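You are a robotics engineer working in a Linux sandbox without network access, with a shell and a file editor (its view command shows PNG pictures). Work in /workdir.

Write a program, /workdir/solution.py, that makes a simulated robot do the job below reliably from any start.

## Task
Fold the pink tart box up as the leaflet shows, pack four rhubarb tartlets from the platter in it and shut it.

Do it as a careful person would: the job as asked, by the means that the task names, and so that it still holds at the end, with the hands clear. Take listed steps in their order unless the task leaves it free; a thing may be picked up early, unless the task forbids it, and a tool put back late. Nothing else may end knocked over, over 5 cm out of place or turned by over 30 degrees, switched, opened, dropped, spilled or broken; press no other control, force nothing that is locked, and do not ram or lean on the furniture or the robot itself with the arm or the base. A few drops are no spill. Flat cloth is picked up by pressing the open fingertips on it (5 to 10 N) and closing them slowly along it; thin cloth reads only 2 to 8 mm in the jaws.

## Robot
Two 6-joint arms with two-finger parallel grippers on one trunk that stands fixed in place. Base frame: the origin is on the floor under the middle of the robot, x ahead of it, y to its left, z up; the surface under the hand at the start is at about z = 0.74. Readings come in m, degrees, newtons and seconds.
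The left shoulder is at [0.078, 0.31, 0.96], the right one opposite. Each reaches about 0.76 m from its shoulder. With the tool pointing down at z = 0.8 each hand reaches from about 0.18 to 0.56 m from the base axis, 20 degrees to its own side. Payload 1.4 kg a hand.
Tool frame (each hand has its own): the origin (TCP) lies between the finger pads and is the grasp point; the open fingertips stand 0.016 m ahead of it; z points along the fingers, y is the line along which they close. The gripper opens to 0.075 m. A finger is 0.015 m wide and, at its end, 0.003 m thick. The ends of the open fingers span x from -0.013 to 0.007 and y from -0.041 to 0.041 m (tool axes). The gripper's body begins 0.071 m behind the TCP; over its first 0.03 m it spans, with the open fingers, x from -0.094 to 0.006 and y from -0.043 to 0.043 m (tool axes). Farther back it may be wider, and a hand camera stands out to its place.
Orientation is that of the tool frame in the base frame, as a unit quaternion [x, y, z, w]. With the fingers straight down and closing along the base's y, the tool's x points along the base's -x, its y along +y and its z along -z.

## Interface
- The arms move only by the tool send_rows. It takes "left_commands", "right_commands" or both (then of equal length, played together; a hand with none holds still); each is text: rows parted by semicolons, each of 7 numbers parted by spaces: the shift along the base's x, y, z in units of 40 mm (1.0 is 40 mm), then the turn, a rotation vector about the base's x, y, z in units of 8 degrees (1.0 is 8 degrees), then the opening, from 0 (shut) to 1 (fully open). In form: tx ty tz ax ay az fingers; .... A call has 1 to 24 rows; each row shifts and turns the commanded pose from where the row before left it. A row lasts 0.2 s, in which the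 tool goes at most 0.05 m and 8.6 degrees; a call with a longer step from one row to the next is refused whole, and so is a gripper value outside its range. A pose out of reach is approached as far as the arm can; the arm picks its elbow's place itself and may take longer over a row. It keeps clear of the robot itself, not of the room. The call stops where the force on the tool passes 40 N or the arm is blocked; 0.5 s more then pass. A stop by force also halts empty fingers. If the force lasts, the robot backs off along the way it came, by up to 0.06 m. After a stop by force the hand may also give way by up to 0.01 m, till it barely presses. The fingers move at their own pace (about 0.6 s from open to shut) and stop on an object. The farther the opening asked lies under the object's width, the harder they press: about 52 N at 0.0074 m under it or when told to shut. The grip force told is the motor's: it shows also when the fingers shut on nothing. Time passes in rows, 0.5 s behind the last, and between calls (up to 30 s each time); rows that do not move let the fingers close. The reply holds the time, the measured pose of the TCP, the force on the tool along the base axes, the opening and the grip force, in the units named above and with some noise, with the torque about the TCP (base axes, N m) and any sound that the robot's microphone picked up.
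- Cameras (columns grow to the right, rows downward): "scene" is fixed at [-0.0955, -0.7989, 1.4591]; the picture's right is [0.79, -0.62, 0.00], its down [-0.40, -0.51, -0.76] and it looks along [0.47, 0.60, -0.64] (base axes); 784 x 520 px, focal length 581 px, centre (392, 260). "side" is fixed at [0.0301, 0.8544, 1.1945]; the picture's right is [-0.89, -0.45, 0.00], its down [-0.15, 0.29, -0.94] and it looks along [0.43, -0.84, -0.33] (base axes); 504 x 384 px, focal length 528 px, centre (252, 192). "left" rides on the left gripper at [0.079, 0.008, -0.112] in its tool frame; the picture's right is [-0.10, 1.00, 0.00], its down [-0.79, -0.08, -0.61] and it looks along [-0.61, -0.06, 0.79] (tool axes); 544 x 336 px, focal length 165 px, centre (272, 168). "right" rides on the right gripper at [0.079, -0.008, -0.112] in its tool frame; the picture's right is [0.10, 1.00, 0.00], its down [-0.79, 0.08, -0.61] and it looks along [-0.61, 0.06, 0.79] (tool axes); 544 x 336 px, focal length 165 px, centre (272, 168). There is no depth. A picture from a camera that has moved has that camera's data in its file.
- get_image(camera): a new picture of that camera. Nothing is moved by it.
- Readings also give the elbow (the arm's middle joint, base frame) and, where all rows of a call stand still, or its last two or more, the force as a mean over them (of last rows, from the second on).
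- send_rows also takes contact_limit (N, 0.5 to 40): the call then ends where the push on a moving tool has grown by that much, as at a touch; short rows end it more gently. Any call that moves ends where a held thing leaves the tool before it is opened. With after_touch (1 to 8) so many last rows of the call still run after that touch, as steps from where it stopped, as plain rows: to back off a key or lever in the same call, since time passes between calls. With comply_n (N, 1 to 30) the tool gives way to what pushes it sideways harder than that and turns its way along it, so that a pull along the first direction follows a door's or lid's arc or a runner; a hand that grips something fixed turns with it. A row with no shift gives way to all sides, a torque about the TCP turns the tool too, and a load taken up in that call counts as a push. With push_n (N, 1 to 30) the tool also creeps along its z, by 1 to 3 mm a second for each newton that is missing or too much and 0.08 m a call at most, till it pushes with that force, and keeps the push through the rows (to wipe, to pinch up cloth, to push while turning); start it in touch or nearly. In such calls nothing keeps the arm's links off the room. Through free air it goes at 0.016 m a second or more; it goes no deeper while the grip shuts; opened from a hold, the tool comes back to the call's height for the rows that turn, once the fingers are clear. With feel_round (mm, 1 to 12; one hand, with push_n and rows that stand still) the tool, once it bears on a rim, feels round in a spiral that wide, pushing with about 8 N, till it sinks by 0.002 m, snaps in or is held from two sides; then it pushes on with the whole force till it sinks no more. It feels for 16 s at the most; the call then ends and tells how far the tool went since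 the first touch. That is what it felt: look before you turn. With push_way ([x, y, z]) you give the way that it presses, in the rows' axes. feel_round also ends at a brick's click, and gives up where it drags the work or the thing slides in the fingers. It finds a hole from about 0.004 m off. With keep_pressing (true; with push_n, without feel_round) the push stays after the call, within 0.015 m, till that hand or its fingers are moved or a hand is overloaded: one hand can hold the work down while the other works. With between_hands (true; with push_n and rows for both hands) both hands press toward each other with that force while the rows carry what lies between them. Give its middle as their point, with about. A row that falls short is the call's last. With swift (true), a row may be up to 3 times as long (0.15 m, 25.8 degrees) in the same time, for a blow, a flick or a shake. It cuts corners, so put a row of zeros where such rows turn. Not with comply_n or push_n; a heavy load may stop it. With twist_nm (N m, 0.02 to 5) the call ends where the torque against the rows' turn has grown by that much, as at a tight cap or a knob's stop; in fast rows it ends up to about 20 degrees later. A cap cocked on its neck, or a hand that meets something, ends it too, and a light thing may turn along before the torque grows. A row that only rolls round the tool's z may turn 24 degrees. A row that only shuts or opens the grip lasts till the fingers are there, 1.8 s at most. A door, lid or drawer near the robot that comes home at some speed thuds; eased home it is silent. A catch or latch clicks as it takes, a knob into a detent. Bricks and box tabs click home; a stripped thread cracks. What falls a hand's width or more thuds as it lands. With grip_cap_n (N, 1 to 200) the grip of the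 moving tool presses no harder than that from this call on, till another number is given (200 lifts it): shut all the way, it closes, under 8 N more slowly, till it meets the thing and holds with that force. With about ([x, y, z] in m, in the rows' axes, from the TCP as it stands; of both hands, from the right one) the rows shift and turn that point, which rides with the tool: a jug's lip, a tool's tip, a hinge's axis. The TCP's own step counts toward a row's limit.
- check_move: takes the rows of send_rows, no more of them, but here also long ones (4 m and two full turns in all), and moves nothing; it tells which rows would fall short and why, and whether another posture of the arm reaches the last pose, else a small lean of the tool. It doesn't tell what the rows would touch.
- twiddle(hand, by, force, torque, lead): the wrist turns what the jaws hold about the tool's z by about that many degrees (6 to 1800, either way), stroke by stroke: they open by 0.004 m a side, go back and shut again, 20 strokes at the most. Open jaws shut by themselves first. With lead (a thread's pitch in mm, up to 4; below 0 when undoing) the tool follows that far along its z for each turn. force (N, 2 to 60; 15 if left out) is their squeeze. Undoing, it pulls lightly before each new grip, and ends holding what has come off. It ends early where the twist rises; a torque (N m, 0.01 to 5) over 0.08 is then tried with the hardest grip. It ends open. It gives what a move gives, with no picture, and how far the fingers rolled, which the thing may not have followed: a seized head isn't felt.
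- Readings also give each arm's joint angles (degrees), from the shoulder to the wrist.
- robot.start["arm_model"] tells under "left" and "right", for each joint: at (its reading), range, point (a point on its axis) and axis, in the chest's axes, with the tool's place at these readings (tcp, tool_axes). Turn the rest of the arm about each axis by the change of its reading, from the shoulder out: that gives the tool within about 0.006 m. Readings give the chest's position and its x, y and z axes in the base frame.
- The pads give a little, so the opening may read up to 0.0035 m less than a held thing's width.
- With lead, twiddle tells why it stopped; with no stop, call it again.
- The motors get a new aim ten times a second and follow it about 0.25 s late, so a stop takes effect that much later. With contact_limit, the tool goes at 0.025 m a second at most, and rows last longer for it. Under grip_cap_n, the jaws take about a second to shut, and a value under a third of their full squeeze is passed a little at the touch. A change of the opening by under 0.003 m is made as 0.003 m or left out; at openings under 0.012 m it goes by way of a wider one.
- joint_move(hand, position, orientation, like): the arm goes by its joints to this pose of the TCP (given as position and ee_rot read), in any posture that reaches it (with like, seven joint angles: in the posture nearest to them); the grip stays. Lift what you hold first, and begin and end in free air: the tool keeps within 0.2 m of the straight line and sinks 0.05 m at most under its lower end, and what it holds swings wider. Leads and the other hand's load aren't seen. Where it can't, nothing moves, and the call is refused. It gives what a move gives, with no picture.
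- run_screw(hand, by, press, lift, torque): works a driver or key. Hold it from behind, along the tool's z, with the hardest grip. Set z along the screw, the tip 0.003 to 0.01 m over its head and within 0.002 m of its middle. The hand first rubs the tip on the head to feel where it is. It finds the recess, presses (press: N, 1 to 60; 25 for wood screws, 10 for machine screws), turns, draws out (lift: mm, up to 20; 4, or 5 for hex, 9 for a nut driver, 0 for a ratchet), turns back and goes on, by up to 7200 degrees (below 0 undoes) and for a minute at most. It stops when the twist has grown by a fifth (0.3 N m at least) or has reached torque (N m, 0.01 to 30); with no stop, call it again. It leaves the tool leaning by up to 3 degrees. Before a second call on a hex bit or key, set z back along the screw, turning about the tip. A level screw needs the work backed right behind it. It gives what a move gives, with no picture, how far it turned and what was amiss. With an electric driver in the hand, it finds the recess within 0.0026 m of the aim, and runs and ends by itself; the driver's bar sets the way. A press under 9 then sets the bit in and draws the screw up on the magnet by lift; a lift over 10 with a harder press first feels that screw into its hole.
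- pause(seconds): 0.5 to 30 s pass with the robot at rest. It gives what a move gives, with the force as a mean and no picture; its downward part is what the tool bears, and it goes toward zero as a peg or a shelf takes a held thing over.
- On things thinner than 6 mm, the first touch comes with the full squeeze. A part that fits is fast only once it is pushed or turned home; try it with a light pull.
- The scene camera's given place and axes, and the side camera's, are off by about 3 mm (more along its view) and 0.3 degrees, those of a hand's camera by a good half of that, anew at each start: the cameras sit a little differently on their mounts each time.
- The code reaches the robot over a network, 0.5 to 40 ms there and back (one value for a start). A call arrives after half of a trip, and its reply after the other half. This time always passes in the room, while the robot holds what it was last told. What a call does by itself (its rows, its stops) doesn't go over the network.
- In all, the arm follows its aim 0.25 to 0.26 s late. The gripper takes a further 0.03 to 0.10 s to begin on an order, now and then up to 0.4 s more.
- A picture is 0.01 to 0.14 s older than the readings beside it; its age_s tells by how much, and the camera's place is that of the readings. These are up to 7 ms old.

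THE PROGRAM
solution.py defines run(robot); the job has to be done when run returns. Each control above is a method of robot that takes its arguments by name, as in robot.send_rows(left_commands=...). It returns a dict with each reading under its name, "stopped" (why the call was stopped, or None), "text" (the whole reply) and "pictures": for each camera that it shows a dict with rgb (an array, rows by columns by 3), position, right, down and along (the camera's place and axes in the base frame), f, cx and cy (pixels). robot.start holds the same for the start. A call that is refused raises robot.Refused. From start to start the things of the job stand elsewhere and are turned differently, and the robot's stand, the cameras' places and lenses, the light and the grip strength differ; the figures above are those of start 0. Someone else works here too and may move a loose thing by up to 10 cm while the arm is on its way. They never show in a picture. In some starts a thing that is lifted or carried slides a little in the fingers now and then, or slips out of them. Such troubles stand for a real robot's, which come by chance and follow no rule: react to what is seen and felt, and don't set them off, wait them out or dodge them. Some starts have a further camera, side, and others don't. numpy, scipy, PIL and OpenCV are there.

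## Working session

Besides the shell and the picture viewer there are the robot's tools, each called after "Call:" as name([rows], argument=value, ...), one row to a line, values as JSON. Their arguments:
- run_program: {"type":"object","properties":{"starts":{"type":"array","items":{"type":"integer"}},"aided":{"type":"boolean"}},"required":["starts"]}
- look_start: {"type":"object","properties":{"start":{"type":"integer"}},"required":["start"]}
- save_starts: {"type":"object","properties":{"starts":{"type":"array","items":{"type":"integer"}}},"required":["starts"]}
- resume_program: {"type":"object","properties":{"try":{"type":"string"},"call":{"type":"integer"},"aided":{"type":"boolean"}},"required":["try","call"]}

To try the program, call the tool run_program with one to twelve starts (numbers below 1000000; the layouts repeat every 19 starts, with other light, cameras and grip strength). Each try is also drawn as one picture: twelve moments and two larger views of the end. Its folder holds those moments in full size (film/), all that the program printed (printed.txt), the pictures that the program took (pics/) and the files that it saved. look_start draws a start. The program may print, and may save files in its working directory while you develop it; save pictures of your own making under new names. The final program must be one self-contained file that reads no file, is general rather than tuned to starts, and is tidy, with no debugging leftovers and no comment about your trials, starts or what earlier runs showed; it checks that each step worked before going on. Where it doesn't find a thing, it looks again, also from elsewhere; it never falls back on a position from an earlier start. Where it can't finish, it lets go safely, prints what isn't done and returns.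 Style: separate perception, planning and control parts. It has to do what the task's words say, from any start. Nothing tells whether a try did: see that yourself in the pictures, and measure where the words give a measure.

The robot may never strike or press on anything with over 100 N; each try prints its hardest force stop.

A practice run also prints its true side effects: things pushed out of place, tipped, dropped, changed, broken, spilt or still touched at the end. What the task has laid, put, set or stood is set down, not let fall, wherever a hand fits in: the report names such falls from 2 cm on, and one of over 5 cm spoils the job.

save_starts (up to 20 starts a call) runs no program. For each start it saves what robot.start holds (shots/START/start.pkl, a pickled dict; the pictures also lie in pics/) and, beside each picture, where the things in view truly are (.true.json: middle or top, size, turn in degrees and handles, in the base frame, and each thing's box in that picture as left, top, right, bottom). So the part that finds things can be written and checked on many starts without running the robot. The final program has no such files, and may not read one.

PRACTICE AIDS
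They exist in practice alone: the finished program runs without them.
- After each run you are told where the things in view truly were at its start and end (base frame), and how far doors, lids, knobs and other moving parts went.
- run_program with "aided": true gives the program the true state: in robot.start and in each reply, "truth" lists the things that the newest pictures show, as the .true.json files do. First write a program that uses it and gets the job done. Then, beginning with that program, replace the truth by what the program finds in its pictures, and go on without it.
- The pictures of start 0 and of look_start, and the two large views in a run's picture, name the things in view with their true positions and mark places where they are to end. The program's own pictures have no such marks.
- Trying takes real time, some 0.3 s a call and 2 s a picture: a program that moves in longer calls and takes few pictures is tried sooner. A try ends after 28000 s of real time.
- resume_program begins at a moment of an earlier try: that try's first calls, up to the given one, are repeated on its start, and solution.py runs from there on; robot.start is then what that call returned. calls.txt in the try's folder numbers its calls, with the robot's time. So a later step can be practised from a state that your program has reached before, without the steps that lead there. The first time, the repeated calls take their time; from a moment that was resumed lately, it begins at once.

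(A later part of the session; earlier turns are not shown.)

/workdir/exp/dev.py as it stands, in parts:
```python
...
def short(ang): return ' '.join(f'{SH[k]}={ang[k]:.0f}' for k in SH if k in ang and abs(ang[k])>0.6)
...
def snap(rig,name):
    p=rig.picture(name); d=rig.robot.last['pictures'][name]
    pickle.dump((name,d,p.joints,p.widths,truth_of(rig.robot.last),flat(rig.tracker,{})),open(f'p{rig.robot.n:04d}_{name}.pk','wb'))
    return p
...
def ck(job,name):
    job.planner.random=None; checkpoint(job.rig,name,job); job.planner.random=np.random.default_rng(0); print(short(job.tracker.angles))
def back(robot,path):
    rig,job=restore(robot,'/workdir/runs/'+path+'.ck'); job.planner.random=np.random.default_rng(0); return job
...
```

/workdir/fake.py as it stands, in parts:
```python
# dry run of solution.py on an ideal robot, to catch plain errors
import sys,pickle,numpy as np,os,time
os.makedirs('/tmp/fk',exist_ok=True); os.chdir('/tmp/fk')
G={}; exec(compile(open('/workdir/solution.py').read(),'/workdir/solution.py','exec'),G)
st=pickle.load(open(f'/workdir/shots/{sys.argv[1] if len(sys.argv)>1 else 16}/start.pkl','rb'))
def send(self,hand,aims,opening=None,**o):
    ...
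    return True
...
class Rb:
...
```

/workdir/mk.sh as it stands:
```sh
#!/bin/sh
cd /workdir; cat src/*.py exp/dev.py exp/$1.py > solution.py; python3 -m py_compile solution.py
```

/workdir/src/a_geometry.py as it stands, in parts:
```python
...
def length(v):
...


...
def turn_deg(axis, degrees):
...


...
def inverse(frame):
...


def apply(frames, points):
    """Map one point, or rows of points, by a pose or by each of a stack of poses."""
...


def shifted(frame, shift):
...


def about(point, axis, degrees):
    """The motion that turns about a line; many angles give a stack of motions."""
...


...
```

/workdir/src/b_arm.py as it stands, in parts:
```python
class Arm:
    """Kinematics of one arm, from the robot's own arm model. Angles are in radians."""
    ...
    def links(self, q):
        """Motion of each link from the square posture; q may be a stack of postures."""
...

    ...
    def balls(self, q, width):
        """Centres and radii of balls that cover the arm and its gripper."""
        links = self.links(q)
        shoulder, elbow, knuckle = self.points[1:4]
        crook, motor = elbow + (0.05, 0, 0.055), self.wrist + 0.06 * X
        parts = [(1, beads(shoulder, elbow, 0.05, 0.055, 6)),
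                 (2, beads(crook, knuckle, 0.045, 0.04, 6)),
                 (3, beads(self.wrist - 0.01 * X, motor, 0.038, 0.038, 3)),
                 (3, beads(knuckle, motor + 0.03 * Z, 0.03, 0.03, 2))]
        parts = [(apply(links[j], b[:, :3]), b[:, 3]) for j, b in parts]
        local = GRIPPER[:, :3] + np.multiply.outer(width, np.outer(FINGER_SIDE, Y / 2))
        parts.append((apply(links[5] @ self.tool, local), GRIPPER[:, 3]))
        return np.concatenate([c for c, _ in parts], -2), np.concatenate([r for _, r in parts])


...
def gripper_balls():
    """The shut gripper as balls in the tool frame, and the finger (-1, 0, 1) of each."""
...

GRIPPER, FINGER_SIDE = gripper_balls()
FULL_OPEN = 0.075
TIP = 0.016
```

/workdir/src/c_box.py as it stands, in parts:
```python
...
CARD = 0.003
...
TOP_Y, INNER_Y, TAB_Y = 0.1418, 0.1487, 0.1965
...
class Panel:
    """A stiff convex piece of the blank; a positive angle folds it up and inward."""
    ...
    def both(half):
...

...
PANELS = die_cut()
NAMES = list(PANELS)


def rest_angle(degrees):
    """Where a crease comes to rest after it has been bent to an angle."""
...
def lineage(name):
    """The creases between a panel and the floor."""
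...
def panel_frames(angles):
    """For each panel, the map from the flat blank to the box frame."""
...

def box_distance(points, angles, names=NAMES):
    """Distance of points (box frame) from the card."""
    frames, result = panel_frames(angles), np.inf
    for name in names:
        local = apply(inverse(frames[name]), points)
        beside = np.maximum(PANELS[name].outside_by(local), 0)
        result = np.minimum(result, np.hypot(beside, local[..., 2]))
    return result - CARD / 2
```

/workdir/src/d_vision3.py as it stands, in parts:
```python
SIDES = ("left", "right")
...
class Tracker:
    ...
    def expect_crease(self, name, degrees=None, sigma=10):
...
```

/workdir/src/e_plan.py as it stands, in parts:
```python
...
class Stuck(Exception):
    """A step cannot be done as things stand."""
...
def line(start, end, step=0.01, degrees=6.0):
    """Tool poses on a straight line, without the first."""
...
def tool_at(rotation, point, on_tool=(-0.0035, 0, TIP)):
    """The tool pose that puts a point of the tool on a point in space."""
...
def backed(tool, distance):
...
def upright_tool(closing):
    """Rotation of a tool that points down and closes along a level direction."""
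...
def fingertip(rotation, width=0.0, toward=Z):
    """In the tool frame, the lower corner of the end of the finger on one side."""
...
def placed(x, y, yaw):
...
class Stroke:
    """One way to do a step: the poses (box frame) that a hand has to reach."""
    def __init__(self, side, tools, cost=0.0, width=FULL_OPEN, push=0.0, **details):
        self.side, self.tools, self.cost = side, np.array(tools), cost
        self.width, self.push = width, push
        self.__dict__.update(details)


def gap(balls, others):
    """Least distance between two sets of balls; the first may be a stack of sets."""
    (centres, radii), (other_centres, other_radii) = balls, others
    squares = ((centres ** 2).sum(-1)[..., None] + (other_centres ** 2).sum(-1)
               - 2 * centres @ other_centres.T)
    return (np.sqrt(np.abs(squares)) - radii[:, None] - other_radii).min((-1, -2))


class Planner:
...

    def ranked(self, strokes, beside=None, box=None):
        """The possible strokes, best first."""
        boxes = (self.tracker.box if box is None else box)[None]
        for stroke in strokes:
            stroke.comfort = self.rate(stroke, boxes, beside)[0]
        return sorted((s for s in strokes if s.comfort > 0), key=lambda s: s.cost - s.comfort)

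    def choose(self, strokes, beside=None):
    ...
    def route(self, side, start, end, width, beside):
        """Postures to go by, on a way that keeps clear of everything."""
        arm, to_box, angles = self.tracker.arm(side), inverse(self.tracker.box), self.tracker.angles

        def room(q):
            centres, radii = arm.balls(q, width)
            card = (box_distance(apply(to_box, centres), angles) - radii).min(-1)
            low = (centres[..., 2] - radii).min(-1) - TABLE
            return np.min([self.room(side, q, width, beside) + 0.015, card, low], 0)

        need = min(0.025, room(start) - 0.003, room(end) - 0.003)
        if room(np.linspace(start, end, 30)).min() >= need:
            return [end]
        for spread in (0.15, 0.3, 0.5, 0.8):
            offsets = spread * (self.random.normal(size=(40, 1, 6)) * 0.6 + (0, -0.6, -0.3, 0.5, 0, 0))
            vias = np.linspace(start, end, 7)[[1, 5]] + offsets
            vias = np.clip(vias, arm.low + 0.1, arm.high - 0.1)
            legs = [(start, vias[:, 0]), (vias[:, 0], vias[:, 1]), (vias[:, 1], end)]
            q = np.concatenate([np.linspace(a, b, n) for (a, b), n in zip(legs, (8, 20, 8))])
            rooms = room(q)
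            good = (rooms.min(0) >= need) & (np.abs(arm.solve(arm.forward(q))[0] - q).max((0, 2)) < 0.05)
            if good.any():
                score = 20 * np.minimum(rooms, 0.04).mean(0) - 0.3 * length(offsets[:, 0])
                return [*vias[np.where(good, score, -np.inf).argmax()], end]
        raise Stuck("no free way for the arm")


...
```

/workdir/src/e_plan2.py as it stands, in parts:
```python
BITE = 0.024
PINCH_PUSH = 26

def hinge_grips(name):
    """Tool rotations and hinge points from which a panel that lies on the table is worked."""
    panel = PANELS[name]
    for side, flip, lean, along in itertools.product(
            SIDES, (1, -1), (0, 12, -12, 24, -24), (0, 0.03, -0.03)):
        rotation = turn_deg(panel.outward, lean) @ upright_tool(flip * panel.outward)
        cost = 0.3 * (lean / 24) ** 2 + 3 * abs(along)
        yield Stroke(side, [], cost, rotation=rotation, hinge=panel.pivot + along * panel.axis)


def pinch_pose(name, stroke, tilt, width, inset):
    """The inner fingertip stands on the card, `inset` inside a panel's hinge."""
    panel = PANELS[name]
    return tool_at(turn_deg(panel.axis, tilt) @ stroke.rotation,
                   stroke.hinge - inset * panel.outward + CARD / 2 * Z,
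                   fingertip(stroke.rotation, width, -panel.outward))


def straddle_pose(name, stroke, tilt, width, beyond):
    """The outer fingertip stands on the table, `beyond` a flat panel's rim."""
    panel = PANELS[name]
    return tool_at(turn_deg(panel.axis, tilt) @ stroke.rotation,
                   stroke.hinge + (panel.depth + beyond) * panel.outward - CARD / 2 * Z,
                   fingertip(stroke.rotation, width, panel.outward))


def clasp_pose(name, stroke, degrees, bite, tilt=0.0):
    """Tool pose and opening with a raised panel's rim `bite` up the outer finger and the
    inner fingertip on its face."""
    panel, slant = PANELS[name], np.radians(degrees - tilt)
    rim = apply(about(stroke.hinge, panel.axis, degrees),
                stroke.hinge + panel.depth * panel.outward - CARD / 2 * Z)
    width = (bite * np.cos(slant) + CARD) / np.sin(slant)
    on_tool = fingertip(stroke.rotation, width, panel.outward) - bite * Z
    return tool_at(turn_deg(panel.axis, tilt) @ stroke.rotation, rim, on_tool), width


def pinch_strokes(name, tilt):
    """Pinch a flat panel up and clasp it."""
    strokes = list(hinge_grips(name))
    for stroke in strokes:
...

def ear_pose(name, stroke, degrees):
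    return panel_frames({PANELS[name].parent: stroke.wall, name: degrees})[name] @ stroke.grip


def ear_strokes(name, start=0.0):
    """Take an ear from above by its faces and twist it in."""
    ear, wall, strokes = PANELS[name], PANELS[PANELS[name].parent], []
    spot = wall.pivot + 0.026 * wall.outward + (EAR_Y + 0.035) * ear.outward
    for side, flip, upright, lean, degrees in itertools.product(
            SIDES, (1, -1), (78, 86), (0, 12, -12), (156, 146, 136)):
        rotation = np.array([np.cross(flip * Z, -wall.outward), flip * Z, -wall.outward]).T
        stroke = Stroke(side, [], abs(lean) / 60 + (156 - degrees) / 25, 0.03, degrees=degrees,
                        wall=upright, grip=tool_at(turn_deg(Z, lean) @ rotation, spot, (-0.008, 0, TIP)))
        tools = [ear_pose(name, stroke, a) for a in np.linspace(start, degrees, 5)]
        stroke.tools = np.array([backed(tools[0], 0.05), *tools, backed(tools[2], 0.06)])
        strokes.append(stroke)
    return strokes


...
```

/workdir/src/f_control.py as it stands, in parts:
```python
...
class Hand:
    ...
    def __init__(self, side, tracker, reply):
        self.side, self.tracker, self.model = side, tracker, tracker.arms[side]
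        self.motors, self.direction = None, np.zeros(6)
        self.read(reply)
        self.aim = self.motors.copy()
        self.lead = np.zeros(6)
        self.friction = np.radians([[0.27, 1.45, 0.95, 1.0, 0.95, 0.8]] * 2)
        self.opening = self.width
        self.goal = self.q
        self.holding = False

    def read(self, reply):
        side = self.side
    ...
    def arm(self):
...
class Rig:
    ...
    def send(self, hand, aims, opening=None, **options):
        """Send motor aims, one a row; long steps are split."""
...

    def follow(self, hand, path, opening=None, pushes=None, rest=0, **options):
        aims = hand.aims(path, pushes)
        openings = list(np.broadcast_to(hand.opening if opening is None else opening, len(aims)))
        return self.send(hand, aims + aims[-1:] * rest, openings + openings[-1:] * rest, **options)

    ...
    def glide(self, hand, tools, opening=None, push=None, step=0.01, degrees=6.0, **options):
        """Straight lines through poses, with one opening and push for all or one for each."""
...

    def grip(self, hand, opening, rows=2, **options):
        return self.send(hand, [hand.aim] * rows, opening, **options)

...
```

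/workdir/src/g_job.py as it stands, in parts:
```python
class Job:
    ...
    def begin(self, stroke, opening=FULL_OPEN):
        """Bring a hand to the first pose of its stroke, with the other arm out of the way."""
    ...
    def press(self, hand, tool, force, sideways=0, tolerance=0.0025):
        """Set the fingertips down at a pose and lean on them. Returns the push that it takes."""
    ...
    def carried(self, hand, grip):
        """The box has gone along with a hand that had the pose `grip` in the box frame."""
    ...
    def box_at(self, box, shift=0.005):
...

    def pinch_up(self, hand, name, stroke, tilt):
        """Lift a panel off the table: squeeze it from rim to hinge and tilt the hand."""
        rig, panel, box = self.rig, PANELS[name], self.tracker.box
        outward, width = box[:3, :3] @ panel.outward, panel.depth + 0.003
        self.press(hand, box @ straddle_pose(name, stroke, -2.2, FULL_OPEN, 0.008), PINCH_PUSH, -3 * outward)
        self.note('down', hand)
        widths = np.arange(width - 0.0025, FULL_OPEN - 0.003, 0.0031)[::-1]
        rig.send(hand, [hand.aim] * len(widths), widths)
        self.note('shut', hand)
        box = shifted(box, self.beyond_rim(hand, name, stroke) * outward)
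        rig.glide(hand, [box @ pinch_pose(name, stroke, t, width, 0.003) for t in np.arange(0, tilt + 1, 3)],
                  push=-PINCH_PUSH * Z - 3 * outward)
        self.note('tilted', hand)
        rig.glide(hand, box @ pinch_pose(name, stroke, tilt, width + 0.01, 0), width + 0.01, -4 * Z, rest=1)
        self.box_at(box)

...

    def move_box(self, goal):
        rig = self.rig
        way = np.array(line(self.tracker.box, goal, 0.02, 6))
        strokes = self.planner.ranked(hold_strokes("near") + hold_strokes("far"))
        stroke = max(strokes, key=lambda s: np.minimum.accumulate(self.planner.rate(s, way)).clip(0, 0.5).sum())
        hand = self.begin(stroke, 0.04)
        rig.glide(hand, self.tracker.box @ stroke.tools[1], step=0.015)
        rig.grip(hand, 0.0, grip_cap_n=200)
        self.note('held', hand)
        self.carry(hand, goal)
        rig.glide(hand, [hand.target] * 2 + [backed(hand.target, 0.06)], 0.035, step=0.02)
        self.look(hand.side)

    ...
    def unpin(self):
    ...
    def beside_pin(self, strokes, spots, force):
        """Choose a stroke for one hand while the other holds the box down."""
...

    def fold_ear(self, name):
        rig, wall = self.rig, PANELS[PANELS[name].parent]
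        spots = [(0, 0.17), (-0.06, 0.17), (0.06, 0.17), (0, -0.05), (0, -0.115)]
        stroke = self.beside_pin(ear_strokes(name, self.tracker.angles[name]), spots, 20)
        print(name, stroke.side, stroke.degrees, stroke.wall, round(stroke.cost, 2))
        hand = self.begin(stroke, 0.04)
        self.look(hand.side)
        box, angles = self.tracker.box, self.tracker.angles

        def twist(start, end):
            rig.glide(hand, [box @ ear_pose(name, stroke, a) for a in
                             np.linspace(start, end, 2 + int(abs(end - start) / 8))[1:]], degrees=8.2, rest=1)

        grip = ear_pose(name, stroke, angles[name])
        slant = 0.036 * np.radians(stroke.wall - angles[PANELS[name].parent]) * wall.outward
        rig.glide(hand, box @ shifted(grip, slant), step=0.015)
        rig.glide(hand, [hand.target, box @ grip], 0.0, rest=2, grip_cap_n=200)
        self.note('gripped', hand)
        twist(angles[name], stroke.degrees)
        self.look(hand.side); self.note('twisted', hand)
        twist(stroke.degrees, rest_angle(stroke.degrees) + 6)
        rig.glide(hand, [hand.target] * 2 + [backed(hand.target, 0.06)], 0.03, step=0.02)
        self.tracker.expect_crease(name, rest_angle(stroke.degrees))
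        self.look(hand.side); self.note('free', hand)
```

```bash
cd /workdir
python3 - <<'E'
import re
s=open('src/c_box.py').read()
s=s.replace('''NAMES = list(PANELS)
''','''NAMES = list(PANELS)
# The inner wall with the narrow top strip, whose two creases bend like one.
ROLL = Panel("front", (0, TOP_Y + 0.002), (0, 1), PANELS["inner"].outline[:, :2])
''')
open('src/c_box.py','w').write(s)
s=open('src/e_plan2.py').read()
a=s.index('def hinge_grips'); b=s.index('def ear_pose')
s=s[:a]+'''def hinge_grips(name):
    """Tool rotations and hinge points from which a panel with a level hinge is worked."""
    panel, places = (ROLL, [0]) if name == "inner" else (PANELS[name], [0, 0.03, -0.03])
    return [Stroke(side, [], 0.3 * (lean / 24) ** 2 + 3 * abs(along), name=name, panel=panel,
                   rotation=turn_deg(panel.outward, lean) @ upright_tool(flip * panel.outward),
                   hinge=panel.pivot + along * panel.axis)
            for side, flip, lean, along in itertools.product(
                SIDES, (1, -1), (0, 12, -12, 24, -24), places)]


def pinch_pose(stroke, tilt, width, inset):
    """The inner fingertip stands on the card, `inset` inside a panel's hinge."""
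    panel = stroke.panel
    return tool_at(turn_deg(panel.axis, tilt) @ stroke.rotation,
                   stroke.hinge - inset * panel.outward + CARD / 2 * Z,
                   fingertip(stroke.rotation, width, -panel.outward))


def outer_pose(stroke, tilt, width, out, up=-CARD / 2):
    """The outer fingertip is `out` beyond a panel's hinge and `up` above it."""
    panel = stroke.panel
    return tool_at(turn_deg(panel.axis, tilt) @ stroke.rotation,
                   stroke.hinge + out * panel.outward + up * Z,
                   fingertip(stroke.rotation, width, panel.outward))


def clasp_pose(stroke, degrees, bite=BITE, tilt=0.0):
    """Tool pose and opening with a raised panel's rim `bite` up the outer finger and the
    inner fingertip on its face."""
    panel, slant = stroke.panel, np.radians(degrees - tilt)
    rim = apply(about(stroke.hinge, panel.axis, degrees),
                stroke.hinge + panel.depth * panel.outward - CARD / 2 * Z)
    width = (bite * np.cos(slant) + CARD) / np.sin(slant)
    on_tool = fingertip(stroke.rotation, width, panel.outward) - bite * Z
    return tool_at(turn_deg(panel.axis, tilt) @ stroke.rotation, rim, on_tool), width


def face_pose(stroke, degrees):
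    """The jaws hold a panel flat between them."""
    return clasp_pose(stroke, degrees, BITE, degrees - 90)[0]


def pinch_strokes(name, tilt):
    """Pinch a flat panel up and clasp it."""
    strokes = hinge_grips(name)
    for stroke in strokes:
        down = outer_pose(stroke, -4, FULL_OPEN, stroke.panel.depth + 0.009)
        stroke.tools = np.array([shifted(down, 0.07 * Z), down, pinch_pose(stroke, tilt, 0.05, 0),
                                 face_pose(stroke, 90)])
        stroke.push = np.array([0, PINCH_PUSH, PINCH_PUSH, 0])
    return strokes


def crease_strokes(name, degrees):
    """Clasp a raised panel and bend it past upright."""
    strokes = hinge_grips(name)
    for stroke in strokes:
        down = clasp_pose(stroke, 35)[0]
        stroke.tools = np.array([shifted(down, 0.07 * Z), down]
                                + [face_pose(stroke, a) for a in (75, 110, degrees)])
        stroke.width = np.array([FULL_OPEN, FULL_OPEN, 0, 0, 0])
    return strokes


def hold_strokes(name):
    """Take a standing wall by its faces."""
    strokes = hinge_grips(name)
    for stroke in strokes:
        grip = face_pose(stroke, 82)
        stroke.tools, stroke.width = np.array([backed(grip, 0.055), grip]), 0.04
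    return strokes


# Angles of the front wall and of the roll on it while the hand that holds the roll lifts both.
FRONT_LIFT = [(0, 100), (15, 110), (35, 105), (55, 85), (75, 68), (97, 48), (75, 45), (48, 45)]
# The outer fingertip's way (tilt, opening, out, up) that rolls the inner wall over and in.
FRONT_ROLL = [(-25, 0.04, 0.09, 0.1), (-25, 0.04, 0.09, 0.04), (-25, 0.04, 0.045, 0.039),
              (-25, 0.04, 0.02, 0.037), (-20, 0.038, 0.002, 0.034), (-8, 0.033, 0.0015, 0.028),
              (0, 0.024, 0.0015, 0.022), (0, 0.015, 0.0015, 0.019)]


def lift_strokes():
    """Clasp the raised inner wall and pull the front wall up by it."""
    strokes, front = hinge_grips("inner"), PANELS["front"]
    for stroke in strokes:
        down = clasp_pose(stroke, 30)[0]
        stroke.tools = np.array([shifted(down, 0.07 * Z), down] + [
            about(front.pivot, front.axis, wall) @ face_pose(stroke, roll) for wall, roll in FRONT_LIFT])
        stroke.width = np.r_[FULL_OPEN, FULL_OPEN, np.zeros(len(FRONT_LIFT))]
    return strokes


def roll_strokes():
    """Push the half-open jaws over the fold of the front wall and squeeze it shut."""
    strokes = [stroke for stroke in hinge_grips("front") if abs(stroke.hinge[0]) < 0.01]
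    for stroke in strokes:
        stroke.tools = np.array([outer_pose(stroke, *point) for point in FRONT_ROLL])
        stroke.width = np.array(FRONT_ROLL)[:, 1]
    return strokes


'''+s[b:]
open('src/e_plan2.py','w').write(s)

s=open('src/g_job.py').read()
a=s.index('    def pinch_up'); b=s.index('    def move_box')
s=s[:a]+'''    def pinch_up(self, hand, stroke, tilt):
        """Lift a panel off the table: squeeze it from rim to hinge and tilt the hand."""
        rig, panel, box = self.rig, stroke.panel, self.tracker.box
        outward, width = box[:3, :3] @ panel.outward, panel.depth + 0.003
        self.press(hand, box @ outer_pose(stroke, -2.2, FULL_OPEN, panel.depth + 0.008), PINCH_PUSH, -3 * outward)
        self.note('down', hand)
        widths = np.arange(width - 0.0025, FULL_OPEN - 0.003, 0.0031)[::-1]
        rig.send(hand, [hand.aim] * len(widths), widths)
        self.note('shut', hand)
        tip = apply(inverse(box) @ hand.pose, fingertip(stroke.rotation, hand.width, panel.outward))
        box = shifted(box, ((tip - panel.pivot) @ panel.outward - panel.depth) * outward)
        rig.glide(hand, [box @ pinch_pose(stroke, t, width, 0.003) for t in np.arange(0, tilt + 1, 3)],
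                  push=-PINCH_PUSH * Z - 3 * outward)
        self.note('tilted', hand)
        rig.glide(hand, box @ pinch_pose(stroke, tilt, width + 0.01, 0), width + 0.01, -4 * Z, rest=1)
        self.box_at(box)

    def clasp(self, hand, stroke, rest, degrees, force=4):
        """Shut the jaws on a slanting panel, which stands it up."""
        rig, panel, box = self.rig, stroke.panel, self.tracker.box
        bite = min(BITE, panel.depth * np.sin(np.radians(rest)) - CARD)
        first = box @ clasp_pose(stroke, rest, bite)[0]
        rig.glide(hand, [shifted(hand.target, 0.008 * Z), shifted(first, 0.008 * Z), first], FULL_OPEN,
                  np.outer([0, 0, bite < BITE], -3 * Z), degrees=8)
        slants = np.linspace(1 / np.tan(np.radians(rest)), 1 / np.tan(np.radians(degrees)), 7)
        tools, widths = zip(*[clasp_pose(stroke, np.degrees(np.arctan2(1, s)), bite) for s in slants])
        rig.glide(hand, box @ np.array(tools), np.where(np.array(widths) > 0.011, np.array(widths) - 0.004, 0), -force * Z, step=0.02, rest=1)
        self.note('clasped', hand)
        self.carried(hand, tools[-1])
        return tools, widths

    def unclasp(self, hand, tools, widths):
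        self.rig.glide(hand, self.tracker.box @ np.array(tools[-2:-4:-1]), widths[-2:-4:-1], step=0.008)

    def carry(self, hand, goal):
        """Slide the box by a wall that a hand holds."""
        grip = inverse(self.tracker.box) @ hand.pose
        self.rig.glide(hand, [box @ grip for box in line(self.tracker.box, goal, 0.015, 4)], push=-2 * Z, step=0.04)
        self.carried(hand, grip)
        self.note('carried', hand)

    def bend(self, hand, stroke, start, end):
        """Turn a clasped panel about its hinge."""
        angles = np.linspace(start, end, 2 + int(abs(end - start) / 7))[1:]
        tools = [self.tracker.box @ face_pose(stroke, a) for a in angles]
        self.rig.glide(hand, tools, push=-4 * Z, degrees=8, rest=1)
        self.note('bent', hand)

    def let_go(self, hand, opening=0.03):
        self.rig.glide(hand, [hand.target] * 2 + [backed(hand.target, 0.07)], opening, step=0.02)

    def raise_panel(self, name, sides=SIDES, tilt=36):
        stroke = self.planner.choose([s for s in pinch_strokes(name, tilt) if s.side in sides])
        hand = self.begin(stroke)
        self.look(hand.side)
        self.pinch_up(hand, stroke, tilt)
        self.unclasp(hand, *self.clasp(hand, stroke, 13, 70))
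        self.rig.glide(hand, [hand.target] * 2 + [self.tracker.box @ stroke.tools[0]], FULL_OPEN, step=0.02)
        self.tracker.expect_crease(name, 28)
        self.look(hand.side)

    def crease(self, name, degrees, sides=SIDES, goal=None):
        strokes = [s for s in crease_strokes(name, degrees) if s.side in sides]
        stroke = self.planner.choose(strokes)
        hand = self.begin(stroke)
        self.clasp(hand, stroke, self.tracker.angles[name], 90)
        if hand.width < 0.0008:
            raise Stuck("empty")
        if goal is not None:
            self.carry(hand, goal)
        rest = rest_angle(degrees)
        self.bend(hand, stroke, 90, degrees)
        self.bend(hand, stroke, degrees, rest + 4)
        self.let_go(hand)
        self.tracker.expect_crease(name, rest)
        self.look(hand.side)

    def lift_front(self):
        rig = self.rig
        stroke = self.beside_pin(lift_strokes(), [(0, -0.115), (0, -0.18), (0, -0.25)], 24)
        hand = self.begin(stroke)
        self.look(hand.side)
        angles = self.tracker.angles
        self.clasp(hand, stroke, angles["top"] + angles["inner"], 90)
        self.look(hand.side)
        for tool in self.tracker.box @ stroke.tools[2:]:
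            rig.insist(hand, tool, push=-2 * Z)
            self.note('lift', hand)
        self.let_go(hand)
        self.look(hand.side); self.note('free', hand)

    def roll_front(self):
        rig = self.rig
        stroke = self.beside_pin(roll_strokes(), [(0, -0.115), (0, -0.18), (0, -0.25)], 24)
        hand = self.begin(stroke, stroke.width[0])
        self.look(hand.side)
        box = self.tracker.box
        for tool, width in zip(box @ stroke.tools[1:], stroke.width[1:]):
            rig.insist(hand, tool, [width])
            self.look(hand.side); self.note('roll', hand)
        rig.grip(hand, 0.0, grip_cap_n=200)
        self.look(hand.side); self.note('shut', hand)
        for tilt in (6, -6, 0):
            rig.insist(hand, box @ about(stroke.hinge, X, tilt) @ outer_pose(stroke, 0, 0.01, 0.0015, 0.018), push=-6 * Z)
            self.note('rock', hand)
        self.let_go(hand, 0.04)
        self.look(hand.side); self.note('free', hand)

'''+s[b:]
s=s.replace("rig.glide(hand, [hand.target] * 2 + [backed(hand.target, 0.06)], 0.035, step=0.02)","self.let_go(hand, 0.035)").replace("rig.glide(hand, [hand.target] * 2 + [backed(hand.target, 0.06)], 0.03, step=0.02)","self.let_go(hand)")
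open('src/g_job.py','w').write(s)

s=open('src/f_control.py').read()
s=s.replace('''    def follow(self, hand, path, opening=None, pushes=None, rest=0, **options):
        aims = hand.aims(path, pushes)
''','''    def follow(self, hand, path, opening=None, pushes=None, rest=0, firmly=False, **options):
        if not firmly:
            hand.extra = np.zeros(6)
        aims = [aim + hand.extra for aim in hand.aims(path, pushes)]
''')
s=s.replace('''        self.holding = False
''','''        self.holding = False
        self.extra = np.zeros(6)
''')
s=s.replace('''    def grip(self''','''    def insist(self, hand, tool, opening=None, push=None, most=14, tolerance=0.004, tries=2):
        """Reach a pose against a springy load by aiming beyond it, with `most` newtons."""
        for _ in range(tries):
            if not self.glide(hand, tool, opening, push, firmly=True):
                return False
            hand.extra = hand.extra + hand.goal - hand.q
            jacobian = hand.arm.jacobian(hand.q)[1]
            force = np.linalg.lstsq(jacobian[:3].T, hand.extra * Arm.STIFFNESS, rcond=None)[0]
            hand.extra *= min(1, most / (length(force) + 1e-9))
            if length(apply(hand.pose, TIP * Z) - apply(tool, TIP * Z)) < tolerance:
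                return True
        return False

    def grip(self''')
open('src/f_control.py','w').write(s)
E
cat > exp/e16.py <<'E'
def run(robot):
    job=back(robot,'033_start16/ears')
    job.raise_panel('inner',tilt=42); print(short(job.tracker.angles)); ck(job,'inner')
    job.lift_front(); ck(job,'lift')
E
./mk.sh e16 && python3 fake.py | tail -22
```

```text
173 down 6,167,-5 t-2.1 w75.0 F-1,0,-1 g0 b
174 shut 6,167,-5 t-2.1 w53.2 F-1,0,-1 g0 b
175 tilted 7,157,20 t42.1 w53.2 F-1,0,-1 g0 b
178 clasped 10,159,41 t0.2 w2.0 F-1,0,-1 g0 b
N=70 F=72 in=28 flap=76 NF=82 NB=81 FF=80 FB=78 NW=70 FW=70
CHECKPOINT inner call 180 t 24.200000000000003
N=70 F=72 in=28 flap=76 NF=82 NB=81 FF=80 FB=78 NW=70 FW=70Traceback (most recent call last):
  File "/workdir/fake.py", line 17, in <module>
    t=time.time(); G['run'](Rb()); print('cpu',round(time.time()-t,1))
                   ~~~~~~~~^^^^^^
  File "/workdir/solution.py", line 1464, in run
    job.lift_front(); ck(job,'lift')
    ~~~~~~~~~~~~~~^^
  File "/workdir/solution.py", line 1266, in lift_front
    stroke = self.beside_pin(lift_strokes(), [(0, -0.115), (0, -0.18), (0, -0.25)], 24)
  File "/workdir/solution.py", line 1336, in beside_pin
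    raise Stuck("the hands cannot hold and fold the box where it lies")
Stuck: the hands cannot hold and fold the box where it lies
```

```bash
cd /workdir && python3 - <<'E'
s=open('src/e_plan2.py').read()
a=s.index('# Angles of the front wall'); b=s.index('def roll_strokes')
s=s[:a]+'''# The outer fingertip's way (tilt, opening, out, up) that rolls the inner wall over and in.
FRONT_ROLL = [(-45, 0.036, 0.125, 0.08), (-45, 0.036, 0.125, 0.011), (-45, 0.036, 0.095, 0.013),
              (-45, 0.042, 0.07, 0.021), (-45, 0.044, 0.032, 0.025), (-40, 0.042, 0.013, 0.032),
              (-25, 0.04, 0.002, 0.034), (-8, 0.033, 0.0015, 0.028),
              (0, 0.024, 0.0015, 0.022), (0, 0.015, 0.0015, 0.019)]


'''+s[b:]
open('src/e_plan2.py','w').write(s)
s=open('src/g_job.py').read()
a=s.index('    def lift_front'); b=s.index('    def roll_front')
s=s[:a]+s[b:]
s=s.replace("roll_strokes(), [(0, -0.115), (0, -0.18), (0, -0.25)], 24","roll_strokes(), [(0, -0.04), (0, -0.055)], 24")
s=s.replace("self.clasp(hand, stroke, self.tracker.angles[name], 90)","self.clasp(hand, stroke, sum(self.tracker.angles[n] for n in lineage(name)), 90)")
s=s.replace("rest = rest_angle(degrees)\n        self.bend","rest = rest_angle(degrees - 24 * (name == 'inner'))\n        self.bend")
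open('src/g_job.py','w').write(s)
E
cat > exp/e16.py <<'E'
def run(robot):
    job=back(robot,'033_start16/ears')
    job.raise_panel('inner'); print(short(job.tracker.angles))
    job.crease('inner',118); ck(job,'inner')
    job.roll_front(); job.unpin(); ck(job,'rolled')
E
./mk.sh e16 && python3 fake.py | tail -28
```

```text
173 down 6,167,-5 t-2.1 w75.0 F-1,0,-1 g0 b
174 shut 6,167,-5 t-2.1 w53.2 F-1,0,-1 g0 b
175 tilted 8,159,19 t36.2 w53.2 F-1,0,-1 g0 b
178 clasped 10,159,41 t0.2 w2.0 F-1,0,-1 g0 b
N=70 F=72 in=28 flap=76 NF=82 NB=81 FF=80 FB=78 NW=70 FW=70
183 clasped 16,143,34 t0.2 w2.0 F-1,0,-1 g0 b
184 bent 17,128,29 t28.2 w2.0 F-1,0,-1 g0 bTraceback (most recent call last):
  File "/workdir/fake.py", line 17, in <module>
    t=time.time(); G['run'](Rb()); print('cpu',round(time.time()-t,1))
                   ~~~~~~~~^^^^^^
  File "/workdir/solution.py", line 1438, in run
    job.crease('inner',118); ck(job,'inner')
    ~~~~~~~~~~^^^^^^^^^^^^^
  File "/workdir/solution.py", line 1247, in crease
    self.bend(hand, stroke, degrees, rest + 4)
    ~~~~~~~~~^^^^^^^^^^^^^^^^^^^^^^^^^^^^^^^^^
  File "/workdir/solution.py", line 1220, in bend
    self.rig.glide(hand, tools, push=-4 * Z, degrees=8, rest=1)
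    ~~~~~~~~~~~~~~^^^^^^^^^^^^^^^^^^^^^^^^^^^^^^^^^^^^^^^^^^^^^
  File "/workdir/solution.py", line 1089, in glide
    raise Stuck(f"the {hand.side} hand does not reach")
Stuck: the right hand does not reach
```

```bash
cd /workdir && sed -i 's/self.bend(hand, stroke, degrees, rest + 4)/self.bend(hand, stroke, degrees, 78)/' src/g_job.py && python3 - <<'E'
s=open('src/e_plan2.py').read()
s=s.replace('''        stroke.tools = np.array([shifted(down, 0.07 * Z), down]
                                + [face_pose(stroke, a) for a in (75, 110, degrees)])
        stroke.width = np.array([FULL_OPEN, FULL_OPEN, 0, 0, 0])''','''        bends = [face_pose(stroke, a) for a in (110, degrees, 78)]
        stroke.tools = np.array([shifted(down, 0.07 * Z), down, *bends, backed(bends[-1], 0.07)])
        stroke.width = np.array([FULL_OPEN, FULL_OPEN, 0, 0, 0.03, 0.03])''')
open('src/e_plan2.py','w').write(s)
E
./mk.sh e16 && python3 fake.py | tail -22
```

```text
184 bent 17,128,29 t28.2 w2.0 F-1,0,-1 g0 b
185 bent 15,150,31 t-12.1 w2.0 F-1,0,-1 g0 b
CHECKPOINT inner call 186 t 34.800000000000004
N=70 F=72 in=46 flap=76 NF=82 NB=81 FF=80 FB=78 NW=70 FW=70
190 pinned 0,-51,1 t-0.2 w2.0 F-1,0,-1 g0 b
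192 roll 5,205,23 t-45.0 w36.0 F1,-3,0 g0 b
193 roll 6,176,29 t-44.8 w36.0 F1,-3,0 g0 b
194 roll 5,148,37 t-45.0 w42.0 F1,-3,0 g0 b
195 roll 5,110,42 t-45.0 w44.0 F1,-3,0 g0 b
196 roll 4,90,47 t-40.0 w42.0 F1,-3,0 g0 b
197 roll 4,77,42 t-24.9 w40.0 F1,-3,0 g0 b
198 roll 5,77,33 t-8.0 w33.0 F1,-3,0 g0 b
199 roll 5,81,24 t-0.0 w24.0 F1,-3,0 g0 b
200 roll 7,87,24 t-0.3 w15.0 F1,-3,0 g0 b
201 shut 7,87,24 t-0.3 w2.0 F1,-3,0 g0 b
202 rock 3,84,17 t6.3 w2.0 F1,-3,0 g0 b
203 rock 7,92,23 t-6.3 w2.0 F1,-3,0 g0 b
204 rock 3,86,18 t0.3 w2.0 F1,-3,0 g0 b
205 free -24,88,84 t0.2 w40.0 F1,-3,0 g0 b
CHECKPOINT rolled call 207 t 64.5
N=70 F=72 in=46 flap=76 NF=82 NB=81 FF=80 FB=78 NW=70 FW=70
cpu 0.5
```

Call:
resume_program(try="runs/033_start16", call=168, aided=true)

```text
start 16: the program crashed; ended at 364 s after 19 calls; force stops 0; side effects: none; picture: runs/034_start16/film.png
truly, at the start (base frame, m): pink tart box middle [0.365, -0.046, 0.741], turned -169.0 degrees; rhubarb tartlet middle [0.386, 0.232, 0.76], turned -79.0 degrees; pink tart box inside top [0.365, -0.047, 0.743], turned -169.0 degrees; rhubarb tartlet middle [0.37, 0.319, 0.76], turned -42.0 degrees; rhubarb tartlet middle [0.294, 0.215, 0.76], turned -5.0 degrees; rhubarb tartlet middle [0.278, 0.302, 0.76], turned 32.0 degrees; pink tart box right front ear middle [0.233, 0.049, 0.741], turned to -0.0 degrees (shut 90.0, open 0.0); pink tart box front wall middle [0.343, 0.069, 0.741], turned to -0.0 degrees (shut 90.0, open 0.0); pink tart box wall top middle [0.338, 0.097, 0.741], turned to -0.0 degrees (shut 90.0, open 0.0); pink tart box inner wall middle [0.333, 0.124, 0.741], turned to 0.0 degrees (shut 90.0, open 0.0); pink tart box right side middle [0.255, -0.066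, 0.741], turned to 0.0 degrees (shut 90.0, open 0.0); platter middle [0.332, 0.267, 0.744], turned 101.0 degrees; pink tart box left front ear middle [0.453, 0.09, 0.741], turned to -0.0 degrees (shut 90.0, open 0.0); pink tart box left side middle [0.474, -0.025, 0.741], turned to 0.0 degrees (shut 90.0, open 0.0); pink tart box right back ear middle [0.276, -0.18, 0.741], turned to 0.0 degrees (shut 90.0, open 0.0); pink tart box back wall middle [0.386, -0.161, 0.741], turned to -0.0 degrees (shut 90.0, open 0.0)
truly, at the end (base frame, m): pink tart box middle [0.369, -0.227, 0.742], turned 148.0 degrees; rhubarb tartlet middle [0.386, 0.232, 0.76], turned -79.0 degrees; pink tart box inside top [0.368, -0.229, 0.743], turned 148.0 degrees; rhubarb tartlet middle [0.37, 0.319, 0.76], turned -42.0 degrees; rhubarb tartlet middle [0.294, 0.215, 0.76], turned -5.0 degrees; rhubarb tartlet middle [0.278, 0.302, 0.76], turned 32.0 degrees; pink tart box wall top middle [0.445, -0.104, 0.742], turned to -1.5 degrees (shut 90.0, open 0.0); pink tart box inner wall middle [0.46, -0.08, 0.743], turned to 5.0 degrees (shut 90.0, open 0.0); pink tart box front wall middle [0.43, -0.128, 0.742], turned to -0.9 degrees (shut 90.0, open 0.0); pink tart box right front ear middle [0.36, -0.113, 0.776], turned to 80.9 degrees (shut 90.0, open 0.0); pink tart box left front ear middle [0.475, -0.183, 0.775], turned to 79.3 degrees (shut 90.0, open 0.0); pink tart box right side middle [0.288, -0.177, 0.766], turned to 69.9 degrees (shut 90.0, open 0.0); pink tart box left side middle [0.449, -0.277, 0.766], turned to 72.1 degrees (shut 90.0, open 0.0); pink tart box right back ear middle [0.261, -0.27, 0.775], turned to 79.9 degrees (shut 90.0, open 0.0); pink tart box left back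 ear middle [0.377, -0.343, 0.774], turned to 77.9 degrees (shut 90.0, open 0.0); box leaflet middle [0.713, -0.125, 0.873], turned -84.0 degrees
truly, parts that move: pink tart box right front ear turns from 90 (shut) to 0 (open) degrees: -0 at the start, -1.2 to 156.3 on the way, 80.9 at the end; pink tart box front wall turns from 90 (shut) to 0 (open) degrees: -0 at the start, -2.3 to 0.4 on the way, -0.9 at the end; pink tart box wall top turns from 90 (shut) to 0 (open) degrees: -0 at the start, -1.5 to 15 on the way, -1.5 at the end; pink tart box inner wall turns from 90 (shut) to 0 (open) degrees: 0 at the start, -0.3 to 25.1 on the way, 5 at the end; pink tart box right side turns from 90 (shut) to 0 (open) degrees: 0 at the start, 0 to 86.5 on the way, 69.9 at the end; pink tart box left front ear turns from 90 (shut) to 0 (open) degrees: -0 at the start, -0.9 to 154.9 on the way, 79.3 at the end; pink tart box left side turns from 90 (shut) to 0 (open) degrees: 0 at the start, 0 to 78.6 on the way, 72.1 at the end; pink tart box right back ear turns from 90 (shut) to 0 (open) degrees: 0 at the start, -1.2 to 155.6 on the way, 79.9 at the end
L0.7 176 down 4,164,-1 t-2.9 w74.8 F-1,-1,25 g0 b-2,-2,0 F=72
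177 shut 5,164,-1 t-3.0 w55.4 F1,2,26 g15 b-2,2,0
178 tilted 3,149,7 t29.9 w53.1 F1,8,28 g1 b0,0,1 in=25 top=15 FF=96 F=76
181 clasped 7,154,26 t-1.6 w0.0 F4,1,-1 g43 b2,-10,1 in=5 top=-2 FF=80 F=72
L0.7 N=70 F=72 fr=-1 top=-2 in=5 flap=76 NF=81 NB=81 FF=80 FB=78 NW=70 FW=70
187 clasped -1,138,42 t-1.7 w0.0 F2,2,-1 g45 b-2,-16,0
Traceback (most recent call last):
  File "solution.py", line 1438, in run
    job.crease('inner',118); ck(job,'inner')
    ~~~~~~~~~~^^^^^^^^^^^^^
  File "solution.py", line 1242, in crease
    raise Stuck("empty")
<run_path>.Stuck: empty
```

```bash
cd /workdir
python3 - <<'E'
s=open('src/b_arm.py').read()
s=s.replace('''        local = GRIPPER[:, :3] + np.multiply.outer(width, np.outer(FINGER_SIDE, Y / 2))
        parts.append((apply(links[5] @ self.tool, local), GRIPPER[:, 3]))''','''        parts.append((gripper_centres(links[5] @ self.tool, width), GRIPPER[:, 3]))''')
s=s.replace('''GRIPPER, FINGER_SIDE = gripper_balls()''','''def gripper_centres(tools, width):
    return apply(tools, GRIPPER[:, :3] + np.multiply.outer(width, np.outer(FINGER_SIDE, Y / 2)))


GRIPPER, FINGER_SIDE = gripper_balls()''')
open('src/b_arm.py','w').write(s)
s=open('src/e_plan.py').read()
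s=s.replace('''    def ranked(self, strokes, beside=None, box=None):
        """The possible strokes, best first."""
        boxes = (self.tracker.box if box is None else box)[None]
''','''    def ranked(self, strokes, beside=None, box=None):
        """The possible strokes, best first."""
        boxes = (self.tracker.box if box is None else box)[None]
        strokes = clear_of_card(strokes, self.tracker.angles)
''')
s=s.replace('''        self.width, self.push = width, push
''','''        self.width, self.push, self.touches = width, push, ()
''')
s=s.replace('''def gap(balls''','''def clear_of_card(strokes, angles):
    """The strokes in which the gripper meets no standing panel but those it is meant to."""
    frames = panel_frames(angles)
    standing = [n for n in NAMES if apply(frames[n], PANELS[n].outline)[:, 2].max() > 0.01]

    def clear(stroke):
        names = [n for n in standing if n not in stroke.touches]
        centres = gripper_centres(stroke.tools, stroke.width)
        return np.min(box_distance(centres, frames, names) - GRIPPER[:, 3]) > 0

    return [stroke for stroke in strokes if clear(stroke)]


def gap(balls''')
s=s.replace("inverse(self.tracker.box), self.tracker.angles\n","inverse(self.tracker.box), panel_frames(self.tracker.angles)\n").replace("arm, to_box, angles =","arm, to_box, frames =").replace("box_distance(apply(to_box, centres), angles)","box_distance(apply(to_box, centres), frames)")
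open('src/e_plan.py','w').write(s)
s=open('src/c_box.py').read()
s=s.replace('''def box_distance(points, angles, names=NAMES):
    """Distance of points (box frame) from the card."""
    frames, result = panel_frames(angles), np.inf''','''def box_distance(points, frames, names=NAMES):
    """Distance of points (box frame) from the card."""
    result = np.inf''')
open('src/c_box.py','w').write(s)
s=open('src/e_plan2.py').read()
s=s.replace('(ROLL, [0]) if name','(ROLL, [0, 0.015, -0.015]) if name').replace("name=name, panel=panel,","name=name, panel=panel,\n                   touches=[n for n in NAMES if name in lineage(n)] + lineage(name),")
s=s.replace("wall=upright, grip=","touches=lineage(name), wall=upright, grip=")
s=s.replace('''        stroke.width = np.array(FRONT_ROLL)[:, 1]
''','''        stroke.width = np.array(FRONT_ROLL)[:, 1]
        stroke.touches += ["near front ear", "far front ear"]
''')
open('src/e_plan2.py','w').write(s)
s=open('src/g_job.py').read()
s=s.replace("spots = [(0, 0.17), (-0.06, 0.17), (0.06, 0.17), (0, -0.05), (0, -0.115)]","spots = [(0, 0.118), (-0.055, 0.118), (0.055, 0.118), (0, -0.05), (0, -0.125), (0, -0.18)]")
open('src/g_job.py','w').write(s)
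E
cat > exp/e16.py <<'E'
def run(robot):
    job=back(robot,'031_start16/flap')
    job.raise_panel('inner',tilt=48); print(short(job.tracker.angles))
    job.crease('inner',135); ck(job,'inner')
    for n in ('near back ear','far back ear','far front ear'):
        job.fold_ear(n)
    job.unpin(); ck(job,'ears3')
    job.move_box(placed(.37,-.2,np.radians(-35)))
    job.fold_ear('near front ear')
    job.unpin(); ck(job,'ears')
E
./mk.sh e16 && python3 fake.py | tail -42
```

```text
110 down 0,167,-6 t-2.2 w75.0 F1,1,-1 g0 b
111 shut 0,167,-6 t-2.2 w53.2 F1,1,-1 g0 b
112 tilted 0,157,22 t48.2 w53.2 F1,1,-1 g0 b
115 clasped 0,160,40 t-0.0 w2.0 F1,1,-1 g0 b
N=69 F=71 fr=1 in=28 flap=76 NF=-1 NB=-1 FF=-1 FB=-1 NW=70 FW=70
120 clasped 0,145,30 t0.2 w2.0 F1,1,-1 g0 b
121 bent 0,124,20 t45.2 w2.0 F1,1,-1 g0 b
122 bent -2,151,27 t-12.1 w2.0 F1,1,-1 g0 b
CHECKPOINT inner call 123 t 33.30000000000001
N=69 F=71 fr=1 in=55 flap=76 NF=-1 NB=-1 FF=-1 FB=-1 NW=70 FW=70
128 pinned -53,116,0 t-0.0 w2.0 F0,0,0 g0 b
near back ear right 156 86 0.2
131 gripped -89,-117,27 t4.0 w2.0 F1,1,-1 g0 b
132 twisted -76,-59,27 t-3.8 w2.0 F1,1,-1 g0 b
134 free -48,-90,98 t0.4 w30.0 F1,1,-1 g0 b
far back ear right 156 78 0.0
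137 gripped 93,-125,25 t11.8 w2.0 F1,1,-1 g0 b
138 twisted 77,-49,28 t-10.7 w2.0 F1,1,-1 g0 b
140 free 68,-88,102 t0.8 w30.0 F1,1,-1 g0 bTraceback (most recent call last):
  File "/workdir/fake.py", line 17, in <module>
    t=time.time(); G['run'](Rb()); print('cpu',round(time.time()-t,1))
                   ~~~~~~~~^^^^^^
  File "/workdir/solution.py", line 1459, in run
    job.fold_ear(n)
    ~~~~~~~~~~~~^^^
  File "/workdir/solution.py", line 1334, in fold_ear
    stroke = self.beside_pin(ear_strokes(name, self.tracker.angles[name]), spots, 20)
  File "/workdir/solution.py", line 1329, in beside_pin
    raise Stuck("the hands cannot hold and fold the box where it lies")
Stuck: the hands cannot hold and fold the box where it lies
```

```bash
cd /workdir && python3 - <<'E'
s=open('src/g_job.py').read()
a=s.index('    def fold_ear')
s=s[:a]+'''    def fold_ear(self, name):
        rig, ear = self.rig, PANELS[name]
        stroke = self.planner.choose(ear_strokes(name, self.tracker.angles[name]))
        print(name, stroke.side, stroke.degrees, stroke.wall, round(stroke.cost, 2))
        hand = self.begin(stroke, 0.04)
        self.look(hand.side)
        box, angles = self.tracker.box, self.tracker.angles
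        grip = ear_pose(name, stroke, angles[name])
        slant = 0.036 * np.radians(stroke.wall - angles[ear.parent]) * PANELS[ear.parent].outward
        rig.glide(hand, box @ shifted(grip, slant), step=0.015)
        rig.glide(hand, [hand.target, box @ grip], 0.0, rest=2, grip_cap_n=200)
        self.note('gripped', hand)
        # Tipping the ear presses the box's other end on the table, so that it cannot turn along.
        rest = rest_angle(stroke.degrees)
        for degrees in (np.arange(stroke.degrees, angles[name], -7.5)[::-1], np.arange(stroke.degrees, rest + 3, -7.5)):
            share = np.clip(degrees / 50, 0, 1)
            tools = [box @ about(ear.pivot, ear.axis, 4.5 * s) @ ear_pose(name, stroke, a) for a, s in zip(degrees, share)]
            rig.glide(hand, tools, push=np.outer(share, -9 * Z), degrees=8.2, rest=1)
            snap(rig, hand.side); self.note('twisted', hand, rig.reply[hand.side + '_ft_torque'])
        rig.glide(hand, box @ ear_pose(name, stroke, degrees[-1]), rest=1)
        self.let_go(hand)
        self.tracker.expect_crease(name, rest)
        self.look(hand.side); self.note('free', hand)
'''
open('src/g_job.py','w').write(s)
E
cat > exp/e16.py <<'E'
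def run(robot):
    job=back(robot,'031_start16/flap')
    job.raise_panel('inner',tilt=48); print(short(job.tracker.angles))
    job.crease('inner',135); ck(job,'inner')
    for n in ('near back ear','far back ear','far front ear','near front ear'):
        job.fold_ear(n)
    ck(job,'ears')
E
./mk.sh e16 && python3 fake.py | tail -8
```

```text
near front ear right 156 86 0.0
153 gripped -89,118,25 t-3.9 w2.0 F1,1,-1 g0 b
155 twisted -76,59,25 t5.7 w2.0 F1,1,-1 g0 b [0.03, 0.0, 0.01]
157 twisted -59,88,27 t4.3 w2.0 F1,1,-1 g0 b [0.03, 0.0, 0.01]
159 free -64,90,98 t-0.1 w30.0 F1,1,-1 g0 b
CHECKPOINT ears call 159 t 98.90000000000003
N=69 F=71 fr=1 in=55 flap=76 NF=81 NB=81 FF=81 FB=81 NW=70 FW=70
cpu 1.2
```

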